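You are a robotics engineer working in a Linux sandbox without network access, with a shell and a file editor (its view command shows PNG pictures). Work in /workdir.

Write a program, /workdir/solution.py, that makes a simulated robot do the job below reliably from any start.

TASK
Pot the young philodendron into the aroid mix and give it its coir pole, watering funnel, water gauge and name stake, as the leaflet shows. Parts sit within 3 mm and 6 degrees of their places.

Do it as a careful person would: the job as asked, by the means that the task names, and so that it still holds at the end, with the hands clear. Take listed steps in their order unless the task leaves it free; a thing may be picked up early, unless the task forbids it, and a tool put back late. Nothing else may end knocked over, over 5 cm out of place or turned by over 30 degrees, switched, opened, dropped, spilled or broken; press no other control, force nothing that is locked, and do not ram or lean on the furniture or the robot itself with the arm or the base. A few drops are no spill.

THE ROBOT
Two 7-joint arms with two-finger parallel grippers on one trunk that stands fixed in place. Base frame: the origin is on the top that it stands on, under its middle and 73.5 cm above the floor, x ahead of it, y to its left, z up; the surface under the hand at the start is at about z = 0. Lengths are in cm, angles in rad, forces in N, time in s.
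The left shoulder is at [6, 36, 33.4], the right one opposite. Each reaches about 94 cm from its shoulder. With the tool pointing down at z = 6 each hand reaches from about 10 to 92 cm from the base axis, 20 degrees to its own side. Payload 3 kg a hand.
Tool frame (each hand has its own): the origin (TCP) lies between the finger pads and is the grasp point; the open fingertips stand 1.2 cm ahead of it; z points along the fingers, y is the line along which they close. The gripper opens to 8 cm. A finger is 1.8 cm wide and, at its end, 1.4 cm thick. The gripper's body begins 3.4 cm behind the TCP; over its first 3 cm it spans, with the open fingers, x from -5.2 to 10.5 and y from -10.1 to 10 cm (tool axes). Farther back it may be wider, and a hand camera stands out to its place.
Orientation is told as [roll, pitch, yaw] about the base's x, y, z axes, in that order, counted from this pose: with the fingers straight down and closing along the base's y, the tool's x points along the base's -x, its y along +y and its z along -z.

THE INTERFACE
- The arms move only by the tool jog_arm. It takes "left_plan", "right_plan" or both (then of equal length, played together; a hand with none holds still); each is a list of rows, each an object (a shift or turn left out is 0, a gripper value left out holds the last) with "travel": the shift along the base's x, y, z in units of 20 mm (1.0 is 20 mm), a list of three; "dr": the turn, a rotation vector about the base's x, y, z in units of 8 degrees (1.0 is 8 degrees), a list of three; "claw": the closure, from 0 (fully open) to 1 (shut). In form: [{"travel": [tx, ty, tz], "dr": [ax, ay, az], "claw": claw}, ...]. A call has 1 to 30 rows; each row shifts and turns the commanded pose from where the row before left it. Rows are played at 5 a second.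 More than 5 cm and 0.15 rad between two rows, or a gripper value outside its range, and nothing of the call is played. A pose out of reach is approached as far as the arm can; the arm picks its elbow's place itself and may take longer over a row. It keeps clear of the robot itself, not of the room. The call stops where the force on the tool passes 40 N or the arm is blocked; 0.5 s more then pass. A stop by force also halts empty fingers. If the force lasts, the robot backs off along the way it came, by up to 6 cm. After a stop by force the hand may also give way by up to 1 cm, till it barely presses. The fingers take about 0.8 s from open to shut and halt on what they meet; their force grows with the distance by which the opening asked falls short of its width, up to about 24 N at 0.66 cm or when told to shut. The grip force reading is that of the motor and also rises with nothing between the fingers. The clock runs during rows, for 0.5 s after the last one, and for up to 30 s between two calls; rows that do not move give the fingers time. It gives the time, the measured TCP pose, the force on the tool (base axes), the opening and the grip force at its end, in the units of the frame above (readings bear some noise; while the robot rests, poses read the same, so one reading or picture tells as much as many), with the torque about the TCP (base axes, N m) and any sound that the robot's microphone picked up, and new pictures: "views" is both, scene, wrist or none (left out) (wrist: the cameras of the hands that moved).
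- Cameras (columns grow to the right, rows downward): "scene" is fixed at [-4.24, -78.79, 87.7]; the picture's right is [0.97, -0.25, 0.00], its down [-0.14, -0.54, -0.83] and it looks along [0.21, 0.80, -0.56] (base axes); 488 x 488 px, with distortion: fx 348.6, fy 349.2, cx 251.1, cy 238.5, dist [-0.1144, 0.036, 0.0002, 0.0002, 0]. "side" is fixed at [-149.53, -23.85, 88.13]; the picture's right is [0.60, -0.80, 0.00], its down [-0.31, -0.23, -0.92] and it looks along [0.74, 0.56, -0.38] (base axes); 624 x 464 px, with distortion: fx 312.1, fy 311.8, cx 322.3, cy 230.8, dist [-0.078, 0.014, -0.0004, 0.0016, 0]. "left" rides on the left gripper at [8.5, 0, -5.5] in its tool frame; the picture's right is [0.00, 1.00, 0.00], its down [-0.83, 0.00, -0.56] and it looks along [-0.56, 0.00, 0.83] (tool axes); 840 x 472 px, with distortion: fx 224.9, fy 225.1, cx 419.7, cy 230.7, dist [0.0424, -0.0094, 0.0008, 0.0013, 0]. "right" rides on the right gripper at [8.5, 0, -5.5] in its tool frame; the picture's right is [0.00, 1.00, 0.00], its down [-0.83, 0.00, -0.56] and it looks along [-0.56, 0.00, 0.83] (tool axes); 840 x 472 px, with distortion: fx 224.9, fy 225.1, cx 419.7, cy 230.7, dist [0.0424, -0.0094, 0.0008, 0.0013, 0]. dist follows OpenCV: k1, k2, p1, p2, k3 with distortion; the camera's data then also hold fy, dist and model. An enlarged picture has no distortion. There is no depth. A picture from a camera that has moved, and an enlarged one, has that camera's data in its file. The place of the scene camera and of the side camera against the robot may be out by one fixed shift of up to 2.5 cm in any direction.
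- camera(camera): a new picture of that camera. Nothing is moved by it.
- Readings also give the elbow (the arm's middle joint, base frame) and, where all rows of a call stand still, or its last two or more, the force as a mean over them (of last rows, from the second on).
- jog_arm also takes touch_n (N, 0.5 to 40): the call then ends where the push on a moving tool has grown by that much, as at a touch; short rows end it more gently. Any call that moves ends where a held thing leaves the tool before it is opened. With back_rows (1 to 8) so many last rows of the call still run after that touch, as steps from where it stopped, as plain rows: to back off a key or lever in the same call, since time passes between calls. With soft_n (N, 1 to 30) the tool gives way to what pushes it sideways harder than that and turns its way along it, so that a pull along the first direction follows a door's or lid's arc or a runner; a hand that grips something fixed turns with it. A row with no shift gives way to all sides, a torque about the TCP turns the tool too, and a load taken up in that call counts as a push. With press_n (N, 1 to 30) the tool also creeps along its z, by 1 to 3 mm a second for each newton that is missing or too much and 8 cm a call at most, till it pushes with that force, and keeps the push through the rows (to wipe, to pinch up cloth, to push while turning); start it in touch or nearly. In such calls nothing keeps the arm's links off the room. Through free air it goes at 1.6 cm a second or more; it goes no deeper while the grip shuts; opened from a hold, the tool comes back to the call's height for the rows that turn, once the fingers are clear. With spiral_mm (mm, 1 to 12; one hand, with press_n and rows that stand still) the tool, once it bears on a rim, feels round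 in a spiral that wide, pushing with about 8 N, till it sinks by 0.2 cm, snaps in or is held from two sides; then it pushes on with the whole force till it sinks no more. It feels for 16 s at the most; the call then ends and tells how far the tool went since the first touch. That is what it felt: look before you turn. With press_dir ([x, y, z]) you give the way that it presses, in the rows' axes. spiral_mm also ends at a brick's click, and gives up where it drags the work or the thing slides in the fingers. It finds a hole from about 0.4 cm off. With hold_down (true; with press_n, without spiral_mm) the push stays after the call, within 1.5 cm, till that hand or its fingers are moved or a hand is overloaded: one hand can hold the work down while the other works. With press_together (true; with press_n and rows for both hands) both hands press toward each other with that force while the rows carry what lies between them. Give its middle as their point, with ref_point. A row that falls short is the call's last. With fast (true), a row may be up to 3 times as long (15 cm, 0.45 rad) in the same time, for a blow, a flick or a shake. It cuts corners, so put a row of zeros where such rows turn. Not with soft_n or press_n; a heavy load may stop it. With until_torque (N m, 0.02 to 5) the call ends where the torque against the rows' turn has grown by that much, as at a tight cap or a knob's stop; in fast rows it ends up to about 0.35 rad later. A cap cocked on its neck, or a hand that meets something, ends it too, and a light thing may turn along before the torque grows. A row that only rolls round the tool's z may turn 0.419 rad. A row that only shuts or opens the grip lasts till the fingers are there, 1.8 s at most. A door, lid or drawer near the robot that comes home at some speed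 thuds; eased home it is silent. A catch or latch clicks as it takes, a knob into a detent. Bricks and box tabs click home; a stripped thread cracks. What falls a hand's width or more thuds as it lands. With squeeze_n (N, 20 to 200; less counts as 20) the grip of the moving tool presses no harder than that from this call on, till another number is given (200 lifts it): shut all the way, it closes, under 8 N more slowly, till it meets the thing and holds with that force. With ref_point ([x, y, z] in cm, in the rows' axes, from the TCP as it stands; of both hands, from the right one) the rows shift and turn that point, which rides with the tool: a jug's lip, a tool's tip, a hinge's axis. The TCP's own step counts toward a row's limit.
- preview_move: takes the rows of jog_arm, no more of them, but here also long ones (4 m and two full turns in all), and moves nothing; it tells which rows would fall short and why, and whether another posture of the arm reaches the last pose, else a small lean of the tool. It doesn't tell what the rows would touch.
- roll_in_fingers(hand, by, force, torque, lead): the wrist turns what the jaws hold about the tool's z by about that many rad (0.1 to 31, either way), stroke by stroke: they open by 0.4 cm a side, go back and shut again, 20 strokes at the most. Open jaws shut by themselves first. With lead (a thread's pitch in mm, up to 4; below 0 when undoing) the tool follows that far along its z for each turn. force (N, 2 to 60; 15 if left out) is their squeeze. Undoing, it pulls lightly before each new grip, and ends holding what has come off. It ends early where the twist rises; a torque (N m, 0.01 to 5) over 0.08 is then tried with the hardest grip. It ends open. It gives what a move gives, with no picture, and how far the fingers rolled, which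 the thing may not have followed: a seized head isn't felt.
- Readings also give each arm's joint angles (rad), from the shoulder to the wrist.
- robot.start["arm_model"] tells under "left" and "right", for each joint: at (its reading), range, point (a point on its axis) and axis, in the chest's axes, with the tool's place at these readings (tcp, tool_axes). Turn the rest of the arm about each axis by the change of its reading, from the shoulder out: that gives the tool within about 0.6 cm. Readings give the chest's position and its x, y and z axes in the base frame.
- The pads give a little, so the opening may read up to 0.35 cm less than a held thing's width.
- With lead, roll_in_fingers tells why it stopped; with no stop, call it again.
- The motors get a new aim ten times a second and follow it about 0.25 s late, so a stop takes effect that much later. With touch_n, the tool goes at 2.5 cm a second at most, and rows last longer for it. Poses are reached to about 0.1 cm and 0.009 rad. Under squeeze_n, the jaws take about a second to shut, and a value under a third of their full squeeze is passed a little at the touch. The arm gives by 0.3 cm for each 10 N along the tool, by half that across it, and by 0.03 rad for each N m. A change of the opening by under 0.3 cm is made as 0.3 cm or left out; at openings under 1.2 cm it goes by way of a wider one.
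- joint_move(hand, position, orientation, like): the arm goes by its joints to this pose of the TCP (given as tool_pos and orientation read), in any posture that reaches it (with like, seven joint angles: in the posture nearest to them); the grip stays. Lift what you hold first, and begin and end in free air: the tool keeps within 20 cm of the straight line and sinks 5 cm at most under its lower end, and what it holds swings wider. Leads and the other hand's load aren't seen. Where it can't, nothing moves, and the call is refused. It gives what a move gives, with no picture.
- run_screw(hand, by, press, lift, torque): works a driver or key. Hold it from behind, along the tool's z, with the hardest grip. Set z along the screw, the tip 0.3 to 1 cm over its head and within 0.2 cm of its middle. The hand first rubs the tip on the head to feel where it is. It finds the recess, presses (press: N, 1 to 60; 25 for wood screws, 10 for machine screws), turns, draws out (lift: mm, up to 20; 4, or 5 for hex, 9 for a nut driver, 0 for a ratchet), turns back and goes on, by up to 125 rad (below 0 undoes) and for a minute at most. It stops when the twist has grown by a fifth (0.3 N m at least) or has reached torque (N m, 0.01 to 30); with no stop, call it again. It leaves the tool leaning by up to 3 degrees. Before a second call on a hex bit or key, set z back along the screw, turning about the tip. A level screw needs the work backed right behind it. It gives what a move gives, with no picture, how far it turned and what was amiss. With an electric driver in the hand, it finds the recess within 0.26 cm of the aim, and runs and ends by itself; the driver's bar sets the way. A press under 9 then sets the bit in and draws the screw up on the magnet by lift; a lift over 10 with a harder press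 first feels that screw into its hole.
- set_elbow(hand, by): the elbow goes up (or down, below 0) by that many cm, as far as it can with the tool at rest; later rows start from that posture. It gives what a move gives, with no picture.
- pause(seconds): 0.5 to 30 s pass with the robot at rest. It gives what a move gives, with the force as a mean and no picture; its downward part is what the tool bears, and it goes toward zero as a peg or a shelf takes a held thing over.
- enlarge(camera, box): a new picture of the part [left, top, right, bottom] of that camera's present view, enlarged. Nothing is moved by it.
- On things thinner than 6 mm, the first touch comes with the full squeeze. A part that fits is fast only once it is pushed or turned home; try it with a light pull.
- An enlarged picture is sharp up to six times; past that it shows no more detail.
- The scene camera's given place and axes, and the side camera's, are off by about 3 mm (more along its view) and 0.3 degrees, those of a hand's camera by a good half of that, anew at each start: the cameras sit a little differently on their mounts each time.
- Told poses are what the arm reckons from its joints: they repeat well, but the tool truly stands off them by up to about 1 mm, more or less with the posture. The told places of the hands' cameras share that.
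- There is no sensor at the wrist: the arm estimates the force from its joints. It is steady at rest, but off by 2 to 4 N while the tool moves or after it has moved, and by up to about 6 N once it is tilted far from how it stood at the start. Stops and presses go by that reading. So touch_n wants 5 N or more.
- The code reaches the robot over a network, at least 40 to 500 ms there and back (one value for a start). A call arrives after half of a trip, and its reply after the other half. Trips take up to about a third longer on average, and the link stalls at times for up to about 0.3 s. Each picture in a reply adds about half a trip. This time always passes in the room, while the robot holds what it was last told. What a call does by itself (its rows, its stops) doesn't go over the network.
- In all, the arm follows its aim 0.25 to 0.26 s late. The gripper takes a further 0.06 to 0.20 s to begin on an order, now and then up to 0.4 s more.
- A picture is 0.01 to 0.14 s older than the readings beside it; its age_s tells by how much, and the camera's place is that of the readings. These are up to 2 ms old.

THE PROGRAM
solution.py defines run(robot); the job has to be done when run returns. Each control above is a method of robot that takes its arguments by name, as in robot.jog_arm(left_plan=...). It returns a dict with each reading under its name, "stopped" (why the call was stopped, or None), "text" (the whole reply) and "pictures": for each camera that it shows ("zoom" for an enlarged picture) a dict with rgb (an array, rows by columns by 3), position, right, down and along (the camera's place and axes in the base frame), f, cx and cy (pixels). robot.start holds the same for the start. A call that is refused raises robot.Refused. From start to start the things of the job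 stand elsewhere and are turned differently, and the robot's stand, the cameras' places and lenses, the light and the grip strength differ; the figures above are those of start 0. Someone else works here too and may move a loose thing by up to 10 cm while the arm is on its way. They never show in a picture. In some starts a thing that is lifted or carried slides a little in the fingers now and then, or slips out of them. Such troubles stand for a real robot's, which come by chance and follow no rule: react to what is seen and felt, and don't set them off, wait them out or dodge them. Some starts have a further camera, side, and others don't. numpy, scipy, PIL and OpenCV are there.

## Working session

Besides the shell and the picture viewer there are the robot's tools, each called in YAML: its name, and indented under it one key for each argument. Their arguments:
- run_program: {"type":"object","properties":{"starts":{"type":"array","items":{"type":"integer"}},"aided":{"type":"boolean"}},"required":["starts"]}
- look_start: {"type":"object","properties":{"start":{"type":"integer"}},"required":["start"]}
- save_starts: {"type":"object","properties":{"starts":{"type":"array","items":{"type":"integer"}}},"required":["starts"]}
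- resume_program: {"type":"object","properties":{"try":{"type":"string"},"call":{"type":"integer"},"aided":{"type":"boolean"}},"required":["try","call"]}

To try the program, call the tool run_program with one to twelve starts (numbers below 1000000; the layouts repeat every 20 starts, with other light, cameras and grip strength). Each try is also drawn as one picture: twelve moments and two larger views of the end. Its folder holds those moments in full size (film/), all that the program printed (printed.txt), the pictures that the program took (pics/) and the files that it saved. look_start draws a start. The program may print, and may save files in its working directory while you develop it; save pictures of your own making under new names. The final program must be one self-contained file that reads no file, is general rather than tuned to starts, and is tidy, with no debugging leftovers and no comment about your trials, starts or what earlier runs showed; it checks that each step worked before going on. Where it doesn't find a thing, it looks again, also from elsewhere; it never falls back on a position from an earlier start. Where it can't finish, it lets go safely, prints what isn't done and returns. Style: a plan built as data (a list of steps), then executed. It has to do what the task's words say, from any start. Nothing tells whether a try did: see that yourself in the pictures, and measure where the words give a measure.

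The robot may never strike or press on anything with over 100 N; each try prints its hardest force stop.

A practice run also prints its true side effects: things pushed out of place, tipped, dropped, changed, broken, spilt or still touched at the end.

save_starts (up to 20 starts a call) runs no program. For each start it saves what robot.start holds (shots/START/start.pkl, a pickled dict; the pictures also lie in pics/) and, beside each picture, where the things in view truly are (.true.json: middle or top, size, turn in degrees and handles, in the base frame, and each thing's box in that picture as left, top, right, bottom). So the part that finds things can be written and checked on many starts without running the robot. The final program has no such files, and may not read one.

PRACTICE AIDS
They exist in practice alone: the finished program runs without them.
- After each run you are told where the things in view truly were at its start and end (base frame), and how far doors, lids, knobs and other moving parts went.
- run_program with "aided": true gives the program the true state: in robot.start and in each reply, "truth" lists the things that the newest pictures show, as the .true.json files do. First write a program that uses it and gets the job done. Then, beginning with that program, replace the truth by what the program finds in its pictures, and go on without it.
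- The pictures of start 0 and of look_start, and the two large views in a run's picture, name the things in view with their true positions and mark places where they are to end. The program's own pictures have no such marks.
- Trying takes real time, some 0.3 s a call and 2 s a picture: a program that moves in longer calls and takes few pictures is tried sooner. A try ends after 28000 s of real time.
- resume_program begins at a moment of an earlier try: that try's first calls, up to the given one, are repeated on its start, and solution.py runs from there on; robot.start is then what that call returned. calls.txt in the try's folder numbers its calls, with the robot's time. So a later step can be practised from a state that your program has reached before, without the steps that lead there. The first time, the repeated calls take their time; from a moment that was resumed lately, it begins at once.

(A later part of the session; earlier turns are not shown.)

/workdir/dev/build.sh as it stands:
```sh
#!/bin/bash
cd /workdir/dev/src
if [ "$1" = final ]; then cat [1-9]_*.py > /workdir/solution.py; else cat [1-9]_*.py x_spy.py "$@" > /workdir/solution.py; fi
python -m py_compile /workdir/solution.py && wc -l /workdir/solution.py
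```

```bash
cd /workdir && awk 'length>120' dev/src/[1-7]_*.py; dev/build.sh final && cp solution.py dev/final_v45.py && mkdir -p dev/src/old/v45 && cp dev/src/[1-7]_*.py dev/src/old/v45/ && diff dev/final_v43.py solution.py
```

```text
1783 /workdir/solution.py
684,685c684,687
<     still, best = (fit_edges(view, shape, seen, [0] * 6 + [squash], np.multiply(spread, [free] * 6 + [1]), reach=0.25)
<                    for free in (0.1, 1))
---
>     stiff = spread * np.where((*kept, 0), 0.1, 1)
>     still = by_score([(fit.support, fit) for fit in (fit_edges(view, shape, seen, [0] * 6 + [squash], stiff, reach)
>                                                      for reach in (0.25, 0.5, 0.8))])[0][1]
>     best = fit_edges(view, shape, seen, still.values, spread, reach=0.25)
687c689
<         fit = fit_edges(view, shape, seen, [0, 0, slide, 0, swing, 0, squash], spread, reach=0.5, rounds=7)
---
>         fit = fit_edges(view, shape, seen, still.values + (0, 0, slide, 0, swing, 0, 0), spread, reach=0.5, rounds=7)
691c693,694
<     return best.support, slid if apart(slid, at) < 0.3 or best.support > 1.4 * still.support else at
---
>     is_clear = apart(slid, at) < 0.3 or best.support > 1.25 * still.support
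>     return (best.support, slid) if is_clear else (still.support, at)
931c934,937
<         support, at = locate_held(view, self.load.shape, self.load.at, self.grasp.grip.width)
---
>         fits = [locate_held(view, self.load.shape, self.as_taken, self.grasp.grip.width)]
>         if self.load.at is not self.as_taken:
>             fits.append(locate_held(view, self.load.shape, self.load.at, self.grasp.grip.width))
>         support, at = fits[-1] if fits[-1][0] > fits[0][0] + 0.02 else fits[0]
1457c1463
<         What has nearly the table's colour can be told only well within the board.
---
>         What has nearly the table's colour can be told only well within the board. Fallen leaves show faintly.
1467c1473
<                 if sure > SURE_AFAR and is_plain:
---
>                 if sure > (SURE_NEAR if fallen and shape.is_soft else SURE_AFAR) and is_plain:
1679c1685,1688
<         """Carries the load over a seat, looks at both and lowers it home; near is about the stance for that."""
---
>         """Carries the load over a seat, looks at both and lowers it home; near is about the stance for that.
> 
>         After a miss the likeliest other spot is tried. A soft load has more play, and swings farther between the pads.
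>         """
1686,1688c1695,1699
<         spots = np.mgrid[-0.6:0.61:0.03, -0.6:0.61:0.03].reshape(2, -1).T
<         chance = (1 + (spots ** 2).sum(1) / 0.2 ** 2) ** -2
<         aside = 3.5 * (seat.base.shape is POLE) * np.array([math.cos(near[5]), math.sin(near[5]), 0, 0, 0, 0])
---
>         axes = pose(yaw=near[5])[:2, :2]
>         play, scatter = (0.25, (0.8, 0.3)) if hand.load.shape.is_soft else (0.14, (0.2, 0.2))
>         spots = play * np.mgrid[-5:5.1:0.2, -5:5.1:0.2].reshape(2, -1).T
>         chance = (1 + ((spots @ axes / scatter) ** 2).sum(1)) ** -2
>         aside = 3.5 * (seat.base.shape is POLE) * np.r_[axes[:, 0], 0, 0, 0, 0]
1700c1711,1712
<                 if gap < max(0.7, 0.4 * seat.depth):
---
>                 has_given_way = hand.load.shape.is_soft and gap < -0.6
>                 if gap < max(0.7, 0.4 * seat.depth) and not has_given_way:
1705c1717
<                 chance *= 1 - 0.85 * np.exp(-0.5 * ((spots - missed) ** 2).sum(1) / 0.14 ** 2)
---
>                 chance *= 1 - 0.85 * np.exp(-0.5 * ((spots - missed) ** 2).sum(1) / play ** 2)
1711c1723
<         """Lowers the load till it bears, and gives how far that is short of home."""
---
>         """Lowers the load till it bears, eases a rigid one past an edge, and gives how far it is short of home."""
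1717,1718c1729,1730
<         if gap > 0.25:
<             on_edge = depth > 0 and abs(gap - depth) < 0.5
---
>         on_edge = depth > 0 and abs(gap - depth) < 0.5
>         if gap > 0.25 and not (on_edge and hand.load.shape.is_soft):
```

run_program:
  starts: [508,509,510,511,512,513,514,515,516,517,518,519]

```text
start 508: the program ran to its end; ended at 455 s after 337 calls; force stops 0; side effects: none; picture: runs/056_start508/film.png
truly, at the start (base frame, cm): young philodendron middle [46.7, 13.2, 8.5], turned 135.0 degrees; coir pole section middle [48.6, -10.5, 5.4], turned -28.0 degrees; coir pole section middle [35.4, -37.3, 5.4], turned -71.0 degrees; coir pole section middle [48.5, -2.1, 5.4], turned 75.0 degrees; watering funnel middle [48.2, -38.5, 3.3], turned -20.0 degrees; water gauge middle [40.7, 29.7, 4.8], turned 95.0 degrees; bamboo name stake middle [43.1, 23.5, 4.9], turned -90.0 degrees; leaflet middle [66.5, -2.8, 13.3], turned -91.0 degrees; glazed planter middle [35.0, -6.5, 6.4], turned -90.0 degrees; work board middle [36.2, -6.5, 1.8], turned -90.0 degrees
truly, at the end (base frame, cm): young philodendron middle [30.1, -6.2, 14.1], turned -90.0 degrees; coir pole section middle [38.4, -6.5, 21.4], turned -28.0 degrees; coir pole section middle [38.4, -6.4, 28.4], turned -71.0 degrees; coir pole section middle [38.4, -6.4, 14.4], turned 44.0 degrees; watering funnel middle [38.4, -6.4, 33.3], turned -20.0 degrees; water gauge middle [36.6, -11.3, 10.6], turned 20.0 degrees; bamboo name stake middle [36.1, -1.7, 10.1], turned -90.0 degrees
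All parts are in their places.

start 509: the program ran to its end; ended at 483 s after 328 calls; force stops 0; side effects: none; picture: runs/056_start509/film.png
truly, at the start (base frame, cm): young philodendron middle [37.1, 20.0, 8.5], turned 17.0 degrees; coir pole section middle [41.0, -13.0, 5.4], turned -29.0 degrees; coir pole section middle [42.6, -21.8, 5.4], turned 113.0 degrees; coir pole section middle [31.3, -11.6, 5.4], turned 88.0 degrees; watering funnel middle [35.5, -29.8, 3.3], turned -153.0 degrees; water gauge middle [34.2, 31.9, 4.8], turned -112.0 degrees; bamboo name stake middle [38.1, 33.5, 4.9], turned -90.0 degrees; leaflet middle [60.8, 5.6, 13.3], turned -89.0 degrees; glazed planter middle [30.0, 3.5, 6.4], turned -90.0 degrees; work board middle [31.2, 3.5, 1.8], turned -90.0 degrees
truly, at the end (base frame, cm): young philodendron middle [25.0, 3.8, 14.1], turned -91.0 degrees; coir pole section middle [33.3, 3.5, 21.4], turned -30.0 degrees; coir pole section middle [33.4, 3.5, 28.4], turned 112.0 degrees; coir pole section middle [33.3, 3.5, 14.4], turned 73.0 degrees; watering funnel middle [33.4, 3.5, 33.3], turned -153.0 degrees; water gauge middle [31.5, -1.3, 10.6], turned -113.0 degrees; bamboo name stake middle [31.2, 8.2, 10.1], turned -90.0 degrees
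All parts are in their places.

start 510: the program ran to its end; ended at 547 s after 340 calls; force stops 0; side effects: none; picture: runs/056_start510/film.png
truly, at the start (base frame, cm): young philodendron middle [28.3, 23.6, 8.5], turned -112.0 degrees; coir pole section middle [24.8, -10.2, 5.4], turned -109.0 degrees; coir pole section middle [43.6, -29.9, 5.4], turned -166.0 degrees; coir pole section middle [39.8, -11.7, 5.4], turned -18.0 degrees; watering funnel middle [34.9, -28.2, 3.3], turned -38.0 degrees; water gauge middle [42.6, 28.7, 4.8], turned 75.0 degrees; leaflet middle [60.4, 1.8, 13.3], turned -89.0 degrees; glazed planter middle [30.0, 3.5, 6.4], turned -90.0 degrees
truly, at the end (base frame, cm): young philodendron middle [25.0, 3.8, 14.1], turned -92.0 degrees; coir pole section middle [33.4, 3.5, 21.4], turned -109.0 degrees; coir pole section middle [33.4, 3.5, 28.4], turned -167.0 degrees; coir pole section middle [33.4, 3.5, 14.4], turned -33.0 degrees; watering funnel middle [33.4, 3.5, 33.3], turned -39.0 degrees; water gauge middle [31.5, -1.3, 10.6], turned 75.0 degrees; bamboo name stake middle [31.1, 8.2, 10.1], turned -90.0 degrees
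All parts are in their places.

start 511: the program ran to its end; ended at 618 s after 392 calls; force stops 0; side effects: none; picture: runs/056_start511/film.png
truly, at the start (base frame, cm): young philodendron middle [29.8, 24.9, 8.5], turned -175.0 degrees; coir pole section middle [27.6, -13.7, 5.4], turned 46.0 degrees; coir pole section middle [29.5, -32.3, 5.4], turned 14.0 degrees; coir pole section middle [44.5, 3.5, 5.4], turned -105.0 degrees; watering funnel middle [47.3, -21.9, 3.3], turned 169.0 degrees; water gauge middle [41.0, 39.6, 4.8], turned -73.0 degrees; bamboo name stake middle [38.1, 33.5, 4.9], turned -90.0 degrees; leaflet middle [60.3, 8.8, 13.3], turned -91.0 degrees; glazed planter middle [30.0, 3.5, 6.4], turned -90.0 degrees; work board middle [31.2, 3.5, 1.8], turned -90.0 degrees
truly, at the end (base frame, cm): young philodendron middle [25.1, 3.8, 14.1], turned -90.0 degrees; coir pole section middle [33.3, 3.5, 21.4], turned 47.0 degrees; coir pole section middle [33.4, 3.5, 28.4], turned 15.0 degrees; coir pole section middle [33.4, 3.4, 14.4], turned -104.0 degrees; watering funnel middle [33.4, 3.5, 33.3], turned 170.0 degrees; water gauge middle [31.6, -1.3, 10.6], turned -99.0 degrees; bamboo name stake middle [31.2, 8.2, 10.1], turned -90.0 degrees
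All parts are in their places.

start 512: the program ran to its end; ended at 552 s after 358 calls; force stops 0; side effects: none; picture: runs/056_start512/film.png
truly, at the start (base frame, cm): young philodendron middle [26.1, 20.7, 8.5], turned 109.0 degrees; coir pole section middle [44.9, -10.6, 5.4], turned -158.0 degrees; coir pole section middle [23.4, -20.6, 5.4], turned -179.0 degrees; coir pole section middle [25.6, -10.4, 5.4], turned 54.0 degrees; watering funnel middle [41.1, -27.9, 3.3], turned -16.0 degrees; water gauge middle [43.4, 41.0, 4.8], turned 4.0 degrees; bamboo name stake middle [38.1, 33.5, 4.9], turned -90.0 degrees; leaflet middle [60.7, 3.8, 13.3], turned -91.0 degrees; glazed planter middle [30.0, 3.5, 6.4], turned -90.0 degrees; work board middle [31.2, 3.5, 1.8], turned -90.0 degrees
truly, at the end (base frame, cm): young philodendron middle [25.0, 3.8, 14.1], turned -91.0 degrees; coir pole section middle [33.4, 3.5, 14.4], turned 157.0 degrees; coir pole section middle [33.4, 3.5, 28.4], turned -179.0 degrees; coir pole section middle [33.4, 3.5, 21.4], turned 54.0 degrees; watering funnel middle [33.4, 3.5, 33.3], turned -17.0 degrees; water gauge middle [31.6, -1.3, 10.6], turned 4.0 degrees; bamboo name stake middle [31.1, 8.2, 10.1], turned -90.0 degrees
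funnel: it is no longer where it was
All parts are in their places.

start 513: the program ran to its end; ended at 495 s after 332 calls; force stops 0; side effects: none; picture: runs/056_start513/film.png
truly, at the start (base frame, cm): young philodendron middle [34.6, 18.6, 8.5], turned 175.0 degrees; coir pole section middle [48.3, -6.3, 5.4], turned -107.0 degrees; coir pole section middle [47.0, -24.8, 5.4], turned -174.0 degrees; coir pole section middle [47.6, -15.2, 5.4], turned 172.0 degrees; watering funnel middle [50.8, -32.0, 3.3], turned -14.0 degrees; water gauge middle [34.4, 34.2, 4.8], turned -16.0 degrees; bamboo name stake middle [43.1, 28.5, 4.9], turned -90.0 degrees; leaflet middle [66.0, -6.5, 13.3], turned -90.0 degrees; glazed planter middle [35.0, -1.5, 6.4], turned -90.0 degrees; work board middle [36.2, -1.5, 1.8], turned -90.0 degrees
truly, at the end (base frame, cm): young philodendron middle [30.0, -1.2, 14.1], turned -90.0 degrees; coir pole section middle [38.4, -1.6, 21.4], turned -107.0 degrees; coir pole section middle [38.4, -1.5, 28.4], turned -175.0 degrees; coir pole section middle [38.4, -1.5, 14.4], turned 171.0 degrees; watering funnel middle [38.4, -1.5, 33.3], turned -14.0 degrees; water gauge middle [36.5, -6.3, 10.6], turned -15.0 degrees; bamboo name stake middle [36.2, 3.2, 10.1], turned -91.0 degrees
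All parts are in their places.

start 514: the program ran to its end; ended at 681 s after 432 calls; force stops 0; side effects: none; picture: runs/056_start514/film.png
truly, at the start (base frame, cm): young philodendron middle [32.7, 16.3, 8.5], turned 103.0 degrees; coir pole section middle [29.0, -23.5, 5.4], turned -90.0 degrees; coir pole section middle [49.5, -30.6, 5.4], turned -14.0 degrees; coir pole section middle [46.2, -20.0, 5.4], turned 73.0 degrees; watering funnel middle [37.7, -31.2, 3.3], turned -24.0 degrees; water gauge middle [33.3, 30.9, 4.8], turned 32.0 degrees; bamboo name stake middle [43.1, 23.5, 4.9], turned -90.0 degrees; leaflet middle [64.1, -4.9, 13.3], turned -90.0 degrees; glazed planter middle [35.0, -6.5, 6.4], turned -90.0 degrees; work board middle [36.2, -6.5, 1.8], turned -90.0 degrees
truly, at the end (base frame, cm): young philodendron middle [30.1, -6.3, 14.1], turned -89.0 degrees; coir pole section middle [38.5, -6.5, 28.4], turned -90.0 degrees; coir pole section middle [38.4, -6.5, 21.4], turned -14.0 degrees; coir pole section middle [38.4, -6.5, 14.4], turned 117.0 degrees; watering funnel middle [38.5, -6.6, 33.3], turned -24.0 degrees; water gauge middle [36.6, -11.3, 10.6], turned 32.0 degrees; bamboo name stake middle [36.2, -1.8, 10.1], turned -90.0 degrees
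name stake: it is not in the fingers
name stake: it is no longer where it was
All parts are in their places.

start 515: the program ran to its end; ended at 497 s after 329 calls; force stops 0; side effects: none; picture: runs/056_start515/film.png
truly, at the start (base frame, cm): young philodendron middle [42.2, 24.6, 8.5], turned -101.0 degrees; coir pole section middle [27.6, -16.7, 5.4], turned 103.0 degrees; coir pole section middle [25.7, -31.3, 5.4], turned 108.0 degrees; coir pole section middle [45.2, -13.4, 5.4], turned -171.0 degrees; watering funnel middle [38.5, -34.0, 3.3], turned 119.0 degrees; water gauge middle [30.8, 38.4, 4.8], turned 95.0 degrees; bamboo name stake middle [38.1, 33.5, 4.9], turned -90.0 degrees; leaflet middle [60.8, -0.4, 13.3], turned -88.0 degrees; glazed planter middle [30.0, 3.5, 6.4], turned -90.0 degrees
truly, at the end (base frame, cm): young philodendron middle [25.0, 3.9, 14.1], turned -91.0 degrees; coir pole section middle [33.4, 3.5, 21.4], turned 104.0 degrees; coir pole section middle [33.4, 3.6, 28.4], turned 108.0 degrees; coir pole section middle [33.4, 3.5, 14.4], turned -172.0 degrees; watering funnel middle [33.4, 3.6, 33.3], turned 119.0 degrees; water gauge middle [31.5, -1.3, 10.6], turned 36.0 degrees; bamboo name stake middle [31.1, 8.2, 10.1], turned -90.0 degrees
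All parts are in their places.

start 516: the program ran to its end; ended at 530 s after 388 calls; force stops 0; side effects: none; picture: runs/056_start516/film.png
truly, at the start (base frame, cm): young philodendron middle [40.6, 27.4, 8.5], turned -56.0 degrees; coir pole section middle [50.0, -4.3, 5.4], turned -23.0 degrees; coir pole section middle [31.9, -23.4, 5.4], turned 69.0 degrees; coir pole section middle [33.0, -10.9, 5.4], turned 81.0 degrees; watering funnel middle [39.7, -21.1, 3.3], turned 29.0 degrees; water gauge middle [51.4, 42.2, 4.8], turned 62.0 degrees; bamboo name stake middle [43.1, 38.5, 4.9], turned -90.0 degrees; leaflet middle [66.6, 8.0, 13.3], turned -90.0 degrees; glazed planter middle [35.0, 8.5, 6.4], turned -90.0 degrees; work board middle [36.2, 8.5, 1.8], turned -90.0 degrees
truly, at the end (base frame, cm): young philodendron middle [30.0, 8.7, 14.1], turned -89.0 degrees; coir pole section middle [38.3, 8.4, 28.4], turned -24.0 degrees; coir pole section middle [38.3, 8.4, 21.4], turned 69.0 degrees; coir pole section middle [38.3, 8.5, 14.4], turned 65.0 degrees; watering funnel middle [38.3, 8.5, 33.3], turned 27.0 degrees; water gauge middle [36.5, 3.7, 10.6], turned 62.0 degrees; bamboo name stake middle [36.2, 13.2, 10.1], turned -90.0 degrees
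water gauge: it is not in the fingers
third pole section: it is no longer where it was
All parts are in their places.

start 517: the program ran to its end; ended at 525 s after 347 calls; force stops 0; side effects: none; picture: runs/056_start517/film.png
truly, at the start (base frame, cm): young philodendron middle [34.7, 17.8, 8.5], turned 16.0 degrees; coir pole section middle [45.7, -15.4, 5.4], turned -42.0 degrees; coir pole section middle [32.7, -29.6, 5.4], turned 159.0 degrees; coir pole section middle [45.2, 13.2, 5.4], turned -97.0 degrees; watering funnel middle [47.3, -28.2, 3.3], turned 142.0 degrees; water gauge middle [34.9, 28.4, 4.8], turned 116.0 degrees; bamboo name stake middle [43.1, 28.5, 4.9], turned -90.0 degrees; leaflet middle [65.0, -1.7, 13.3], turned -91.0 degrees; glazed planter middle [35.0, -1.5, 6.4], turned -90.0 degrees; work board middle [36.2, -1.5, 1.8], turned -90.0 degrees
truly, at the end (base frame, cm): young philodendron middle [30.0, -1.2, 14.1], turned -90.0 degrees; coir pole section middle [38.4, -1.5, 14.4], turned -43.0 degrees; coir pole section middle [38.4, -1.5, 21.4], turned 158.0 degrees; coir pole section middle [38.4, -1.5, 28.4], turned -98.0 degrees; watering funnel middle [38.5, -1.5, 33.3], turned 141.0 degrees; water gauge middle [36.5, -6.3, 10.6], turned 116.0 degrees; bamboo name stake middle [36.1, 3.2, 10.1], turned -90.0 degrees
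All parts are in their places.

start 518: the program ran to its end; ended at 462 s after 342 calls; force stops 0; side effects: none; picture: runs/056_start518/film.png
truly, at the start (base frame, cm): young philodendron middle [24.8, 21.0, 8.5], turned -50.0 degrees; coir pole section middle [28.6, -10.1, 5.4], turned -101.0 degrees; coir pole section middle [36.7, -33.8, 5.4], turned -118.0 degrees; coir pole section middle [45.9, -9.8, 5.4], turned 100.0 degrees; watering funnel middle [34.2, -19.5, 3.3], turned 35.0 degrees; water gauge middle [38.2, 38.2, 4.8], turned -79.0 degrees; bamboo name stake middle [38.1, 33.5, 4.9], turned -90.0 degrees; leaflet middle [60.2, 0.4, 13.3], turned -88.0 degrees; glazed planter middle [30.0, 3.5, 6.4], turned -90.0 degrees; work board middle [31.2, 3.5, 1.8], turned -90.0 degrees
truly, at the end (base frame, cm): young philodendron middle [25.1, 3.8, 14.1], turned -90.0 degrees; coir pole section middle [33.4, 3.5, 21.4], turned -101.0 degrees; coir pole section middle [33.5, 3.5, 28.4], turned -117.0 degrees; coir pole section middle [33.4, 3.5, 14.4], turned 114.0 degrees; watering funnel middle [33.5, 3.5, 33.3], turned 35.0 degrees; water gauge middle [31.5, -1.4, 10.6], turned -169.0 degrees; bamboo name stake middle [31.2, 8.2, 10.1], turned -90.0 degrees
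All parts are in their places.

start 519: the program ran to its end; ended at 530 s after 329 calls; force stops 0; side effects: none; picture: runs/056_start519/film.png
truly, at the start (base frame, cm): young philodendron middle [47.2, 14.2, 8.5], turned -175.0 degrees; coir pole section middle [48.2, -9.3, 5.4], turned -93.0 degrees; coir pole section middle [50.3, -27.2, 5.4], turned -98.0 degrees; coir pole section middle [44.5, -16.2, 5.4], turned 135.0 degrees; watering funnel middle [34.6, -31.1, 3.3], turned -52.0 degrees; water gauge middle [36.8, 36.4, 4.8], turned 119.0 degrees; bamboo name stake middle [43.1, 28.5, 4.9], turned -90.0 degrees; leaflet middle [65.1, -2.7, 13.3], turned -92.0 degrees; glazed planter middle [35.0, -1.5, 6.4], turned -90.0 degrees; work board middle [36.2, -1.5, 1.8], turned -90.0 degrees
truly, at the end (base frame, cm): young philodendron middle [30.1, -1.2, 14.1], turned -90.0 degrees; coir pole section middle [38.4, -1.5, 14.4], turned -93.0 degrees; coir pole section middle [38.5, -1.5, 28.4], turned -97.0 degrees; coir pole section middle [38.4, -1.5, 21.4], turned 136.0 degrees; watering funnel middle [38.5, -1.5, 33.3], turned -52.0 degrees; water gauge middle [36.5, -6.3, 10.6], turned 119.0 degrees; bamboo name stake middle [36.2, 3.2, 10.1], turned -90.0 degrees
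All parts are in their places.
```

View /workdir/runs/056_start514/film.png

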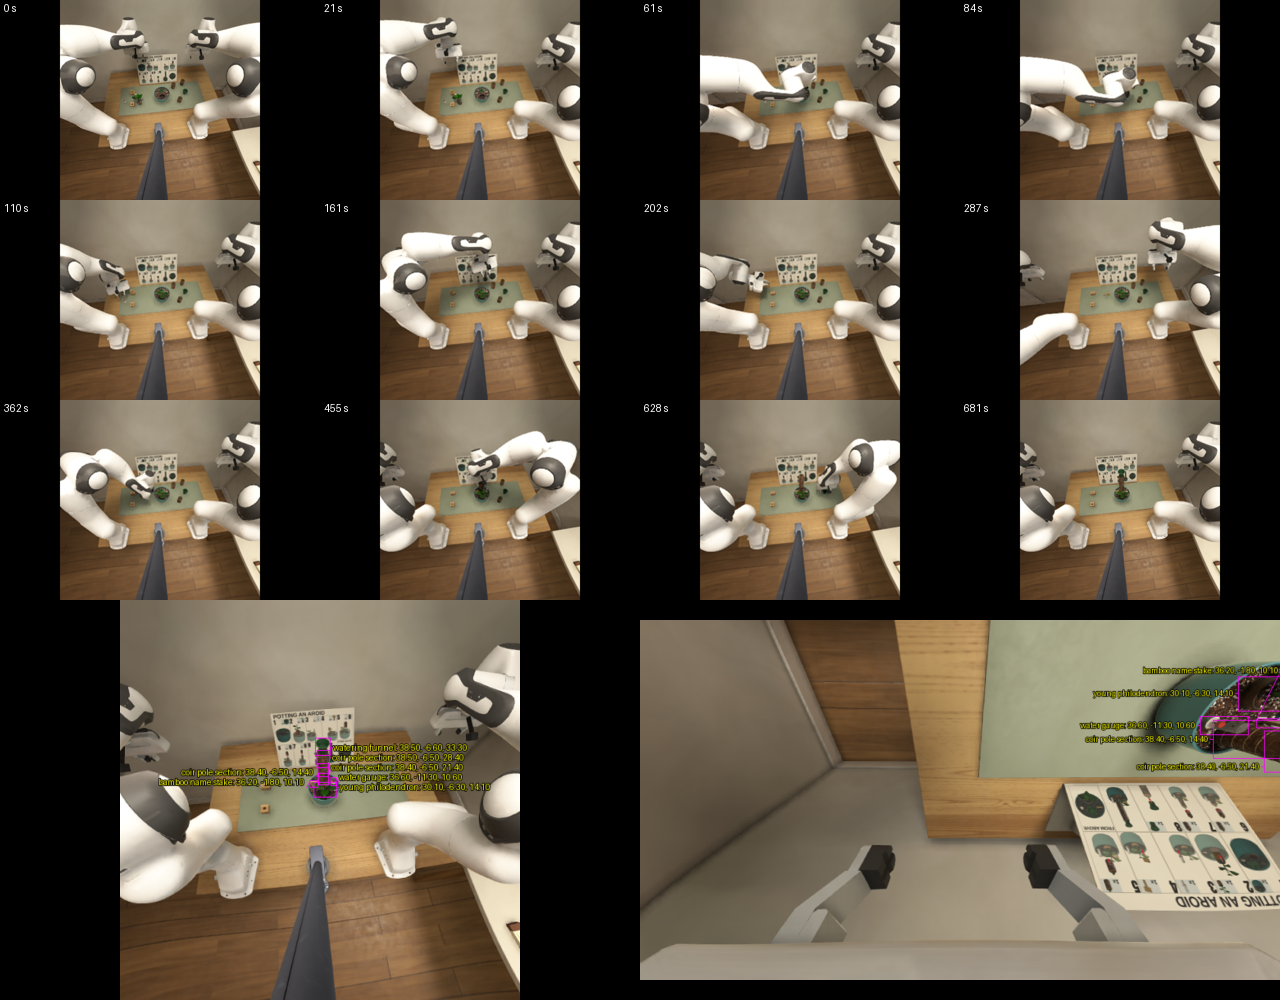

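run_program:
  starts: [520,521,522,523,524,525,526,527]

```text
start 520: the program ran to its end; ended at 477 s after 332 calls; force stops 0; side effects: none; picture: runs/057_start520/film.png
truly, at the start (base frame, cm): young philodendron middle [38.5, 20.4, 8.5], turned 165.0 degrees; coir pole section middle [36.5, -17.2, 5.4], turned 131.0 degrees; coir pole section middle [48.5, -24.5, 5.4], turned 71.0 degrees; coir pole section middle [49.0, -4.8, 5.4], turned -92.0 degrees; watering funnel middle [38.8, -30.0, 3.3], turned -170.0 degrees; water gauge middle [48.5, 39.6, 4.8], turned -157.0 degrees; bamboo name stake middle [43.1, 33.5, 4.9], turned -90.0 degrees; leaflet middle [66.2, 7.3, 13.3], turned -91.0 degrees; glazed planter middle [35.0, 3.5, 6.4], turned -90.0 degrees; work board middle [36.2, 3.5, 1.8], turned -90.0 degrees
truly, at the end (base frame, cm): young philodendron middle [30.1, 3.8, 14.1], turned -90.0 degrees; coir pole section middle [38.4, 3.5, 21.4], turned 131.0 degrees; coir pole section middle [38.5, 3.5, 28.4], turned 71.0 degrees; coir pole section middle [38.4, 3.5, 14.4], turned -93.0 degrees; watering funnel middle [38.5, 3.5, 33.3], turned -170.0 degrees; water gauge middle [36.6, -1.3, 10.6], turned -157.0 degrees; bamboo name stake middle [36.1, 8.2, 10.1], turned -90.0 degrees
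All parts are in their places.

start 521: the program ran to its end; ended at 454 s after 332 calls; force stops 0; side effects: none; picture: runs/057_start521/film.png
truly, at the start (base frame, cm): young philodendron middle [31.9, 11.8, 8.5], turned 131.0 degrees; coir pole section middle [50.7, -14.9, 5.4], turned 141.0 degrees; coir pole section middle [48.8, -35.4, 5.4], turned 96.0 degrees; coir pole section middle [47.9, -27.5, 5.4], turned -80.0 degrees; watering funnel middle [29.8, -46.4, 3.3], turned -129.0 degrees; water gauge middle [42.0, 25.0, 4.8], turned -133.0 degrees; bamboo name stake middle [43.1, 18.5, 4.9], turned -90.0 degrees; leaflet middle [65.6, -12.7, 13.3], turned -88.0 degrees; glazed planter middle [35.0, -11.5, 6.4], turned -90.0 degrees; work board middle [36.2, -11.5, 1.8], turned -90.0 degrees
truly, at the end (base frame, cm): young philodendron middle [30.0, -11.1, 14.1], turned -92.0 degrees; coir pole section middle [38.4, -11.5, 14.4], turned 141.0 degrees; coir pole section middle [38.4, -11.4, 28.4], turned 96.0 degrees; coir pole section middle [38.4, -11.4, 21.4], turned -81.0 degrees; watering funnel middle [38.4, -11.4, 33.3], turned -123.0 degrees; water gauge middle [36.5, -16.3, 10.6], turned 152.0 degrees; bamboo name stake middle [36.1, -6.8, 10.1], turned -90.0 degrees
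All parts are in their places.

start 522: the program ran to its end; ended at 526 s after 372 calls; force stops 0; side effects: none; picture: runs/057_start522/film.png
truly, at the start (base frame, cm): young philodendron middle [32.2, 15.8, 8.5], turned 23.0 degrees; coir pole section middle [41.5, -15.9, 5.4], turned 136.0 degrees; coir pole section middle [40.3, -39.2, 5.4], turned 17.0 degrees; coir pole section middle [48.6, -7.5, 5.4], turned -130.0 degrees; watering funnel middle [38.2, -28.6, 3.3], turned -143.0 degrees; water gauge middle [46.6, 23.4, 4.8], turned 75.0 degrees; bamboo name stake middle [43.1, 28.5, 4.9], turned -90.0 degrees; leaflet middle [66.2, -6.4, 13.3], turned -89.0 degrees; glazed planter middle [35.0, -1.5, 6.4], turned -90.0 degrees; work board middle [36.2, -1.5, 1.8], turned -90.0 degrees
truly, at the end (base frame, cm): young philodendron middle [30.0, -1.2, 14.1], turned -91.0 degrees; coir pole section middle [38.4, -1.6, 14.4], turned 152.0 degrees; coir pole section middle [38.4, -1.6, 21.4], turned 17.0 degrees; coir pole section middle [38.4, -1.7, 28.4], turned -130.0 degrees; watering funnel middle [38.4, -1.7, 33.3], turned -134.0 degrees; water gauge middle [36.5, -6.4, 10.6], turned 61.0 degrees; bamboo name stake middle [36.2, 3.2, 10.1], turned -91.0 degrees
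water gauge: it is not in the fingers
All parts are in their places.

start 523: the program ran to its end; ended at 443 s after 331 calls; force stops 0; side effects: none; picture: runs/057_start523/film.png
truly, at the start (base frame, cm): young philodendron middle [35.5, 21.1, 8.5], turned -88.0 degrees; coir pole section middle [34.0, -11.8, 5.4], turned -117.0 degrees; coir pole section middle [25.3, -29.7, 5.4], turned -21.0 degrees; coir pole section middle [44.8, -15.1, 5.4], turned -92.0 degrees; watering funnel middle [41.1, -28.1, 3.3], turned -152.0 degrees; water gauge middle [46.7, 17.0, 4.8], turned -168.0 degrees; bamboo name stake middle [38.1, 33.5, 4.9], turned -90.0 degrees; leaflet middle [60.1, 13.0, 13.3], turned -89.0 degrees
truly, at the end (base frame, cm): young philodendron middle [25.0, 4.0, 14.1], turned -91.0 degrees; coir pole section middle [33.4, 3.5, 14.4], turned -132.0 degrees; coir pole section middle [33.4, 3.4, 28.4], turned -22.0 degrees; coir pole section middle [33.4, 3.4, 21.4], turned -92.0 degrees; watering funnel middle [33.5, 3.4, 33.3], turned -153.0 degrees; water gauge middle [31.6, -1.3, 10.6], turned -168.0 degrees; bamboo name stake middle [31.2, 8.2, 10.1], turned -90.0 degrees
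All parts are in their places.

start 524: the program ran to its end; ended at 653 s after 435 calls; force stops 0; side effects: none; picture: runs/057_start524/film.png
truly, at the start (base frame, cm): young philodendron middle [46.4, 13.9, 8.5], turned 1.0 degrees; coir pole section middle [32.9, -17.0, 5.4], turned -77.0 degrees; coir pole section middle [33.8, -25.2, 5.4], turned 16.0 degrees; coir pole section middle [42.0, -17.9, 5.4], turned 78.0 degrees; watering funnel middle [45.6, -37.3, 3.3], turned 95.0 degrees; water gauge middle [33.4, 36.5, 4.8], turned -26.0 degrees; bamboo name stake middle [43.1, 28.5, 4.9], turned -90.0 degrees; leaflet middle [64.4, 0.0, 13.3], turned -90.0 degrees; glazed planter middle [35.0, -1.5, 6.4], turned -90.0 degrees; work board middle [36.2, -1.5, 1.8], turned -90.0 degrees
truly, at the end (base frame, cm): young philodendron middle [30.1, -1.2, 14.1], turned -91.0 degrees; coir pole section middle [38.4, -1.5, 21.4], turned -76.0 degrees; coir pole section middle [38.4, -1.5, 28.4], turned 17.0 degrees; coir pole section middle [38.4, -1.5, 14.4], turned 107.0 degrees; watering funnel middle [38.4, -1.4, 33.3], turned 46.0 degrees; water gauge middle [36.5, -6.3, 10.6], turned -70.0 degrees; bamboo name stake middle [36.2, 3.2, 10.1], turned -90.0 degrees
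funnel: it is not in the fingers
All parts are in their places.

start 525: the program ran to its end; ended at 533 s after 335 calls; force stops 0; side effects: none; picture: runs/057_start525/film.png
truly, at the start (base frame, cm): young philodendron middle [30.6, 25.5, 8.5], turned 103.0 degrees; coir pole section middle [31.7, -11.1, 5.4], turned -11.0 degrees; coir pole section middle [26.1, -33.3, 5.4], turned -114.0 degrees; coir pole section middle [45.7, 5.4, 5.4], turned 119.0 degrees; watering funnel middle [40.1, -20.5, 3.3], turned 174.0 degrees; bamboo name stake middle [38.1, 33.5, 4.9], turned -90.0 degrees; leaflet middle [61.0, 6.3, 13.3], turned -90.0 degrees
truly, at the end (base frame, cm): young philodendron middle [25.1, 3.8, 14.1], turned -91.0 degrees; coir pole section middle [33.4, 3.5, 21.4], turned -11.0 degrees; coir pole section middle [33.5, 3.5, 28.4], turned -115.0 degrees; coir pole section middle [33.4, 3.5, 14.4], turned 118.0 degrees; watering funnel middle [33.5, 3.5, 33.3], turned 174.0 degrees; water gauge middle [31.5, -1.3, 10.6], turned -40.0 degrees; bamboo name stake middle [31.2, 8.2, 10.1], turned -90.0 degrees
All parts are in their places.

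start 526: the program ran to its end; ended at 531 s after 343 calls; force stops 0; side effects: none; picture: runs/057_start526/film.png
truly, at the start (base frame, cm): young philodendron middle [31.6, 25.4, 8.5], turned -109.0 degrees; coir pole section middle [37.6, -15.0, 5.4], turned -110.0 degrees; coir pole section middle [31.7, -27.0, 5.4], turned -177.0 degrees; coir pole section middle [49.6, -15.5, 5.4], turned -43.0 degrees; water gauge middle [36.8, 36.7, 4.8], turned 123.0 degrees; bamboo name stake middle [43.1, 33.5, 4.9], turned -90.0 degrees; leaflet middle [65.7, 3.4, 13.3], turned -93.0 degrees; glazed planter middle [35.0, 3.5, 6.4], turned -90.0 degrees; work board middle [36.2, 3.5, 1.8], turned -90.0 degrees
truly, at the end (base frame, cm): young philodendron middle [30.0, 3.8, 14.1], turned -89.0 degrees; coir pole section middle [38.4, 3.5, 21.4], turned -109.0 degrees; coir pole section middle [38.4, 3.5, 28.4], turned -176.0 degrees; coir pole section middle [38.4, 3.5, 14.4], turned -43.0 degrees; watering funnel middle [38.5, 3.5, 33.3], turned -134.0 degrees; water gauge middle [36.5, -1.3, 10.6], turned 108.0 degrees; bamboo name stake middle [36.1, 8.2, 10.1], turned -90.0 degrees
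All parts are in their places.

start 527: the program ran to its end; ended at 533 s after 398 calls; force stops 0; side effects: none; picture: runs/057_start527/film.png
truly, at the start (base frame, cm): young philodendron middle [37.1, 22.9, 8.5], turned 104.0 degrees; coir pole section middle [28.0, -10.0, 5.4], turned 110.0 degrees; coir pole section middle [28.4, -25.4, 5.4], turned 127.0 degrees; coir pole section middle [36.6, -12.0, 5.4], turned 152.0 degrees; watering funnel middle [36.7, -30.1, 3.3], turned 97.0 degrees; water gauge middle [27.2, 36.3, 4.8], turned -56.0 degrees; bamboo name stake middle [38.1, 33.5, 4.9], turned -90.0 degrees; leaflet middle [60.7, 3.0, 13.3], turned -93.0 degrees; glazed planter middle [29.9, 3.5, 6.4], turned -90.0 degrees
truly, at the end (base frame, cm): young philodendron middle [25.0, 3.8, 14.1], turned -91.0 degrees; coir pole section middle [33.4, 3.5, 21.4], turned 111.0 degrees; coir pole section middle [33.4, 3.6, 28.4], turned 131.0 degrees; coir pole section middle [33.4, 3.5, 14.4], turned 121.0 degrees; watering funnel middle [33.4, 3.6, 33.3], turned 104.0 degrees; water gauge middle [31.5, -1.3, 10.6], turned -56.0 degrees; bamboo name stake middle [31.1, 8.2, 10.1], turned -91.0 degrees
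third pole section: it is not in the fingers
third pole section: it is not in the fingers
funnel: it is no longer where it was
All parts are in their places.
```

```bash
cd /workdir && cmp solution.py dev/final_v45.py && cmp solution.py runs/057_start527/solution.py && echo "same as tried" && grep -n "^import\|^from" solution.py && grep -n -i "truth\|pickle\|imread\|imwrite\|[^._a-z]open(\|DEV ONLY\|TODO\|debug\|start [0-9]" solution.py; sed -n 1,14p solution.py; cat runs/05[67]_*/printed.txt | sort | uniq -c
```

```text
same as tried
6:import contextlib
7:import copy
8:import functools
9:import itertools
10:import math
11:from collections import deque, namedtuple
13:import cv2
14:import numpy as np
15:from scipy.spatial.transform import Rotation
905:    def open(self, width):
"""Pots a young philodendron and fits its water gauge, name stake, coir pole and funnel.

Lengths are in cm and angles in rad. A pose is a 4 x 4 matrix; a stance is the tool's
[x, y, z, roll, pitch, yaw], with the yaw counted on past half a turn as the wrist does.
"""
import contextlib
import copy
import functools
import itertools
import math
from collections import deque, namedtuple

import cv2
import numpy as np
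     20 All parts are in their places.
      2 funnel: it is no longer where it was
      1 funnel: it is not in the fingers
      1 name stake: it is no longer where it was
      1 name stake: it is not in the fingers
      1 third pole section: it is no longer where it was
      2 third pole section: it is not in the fingers
      2 water gauge: it is not in the fingers
```

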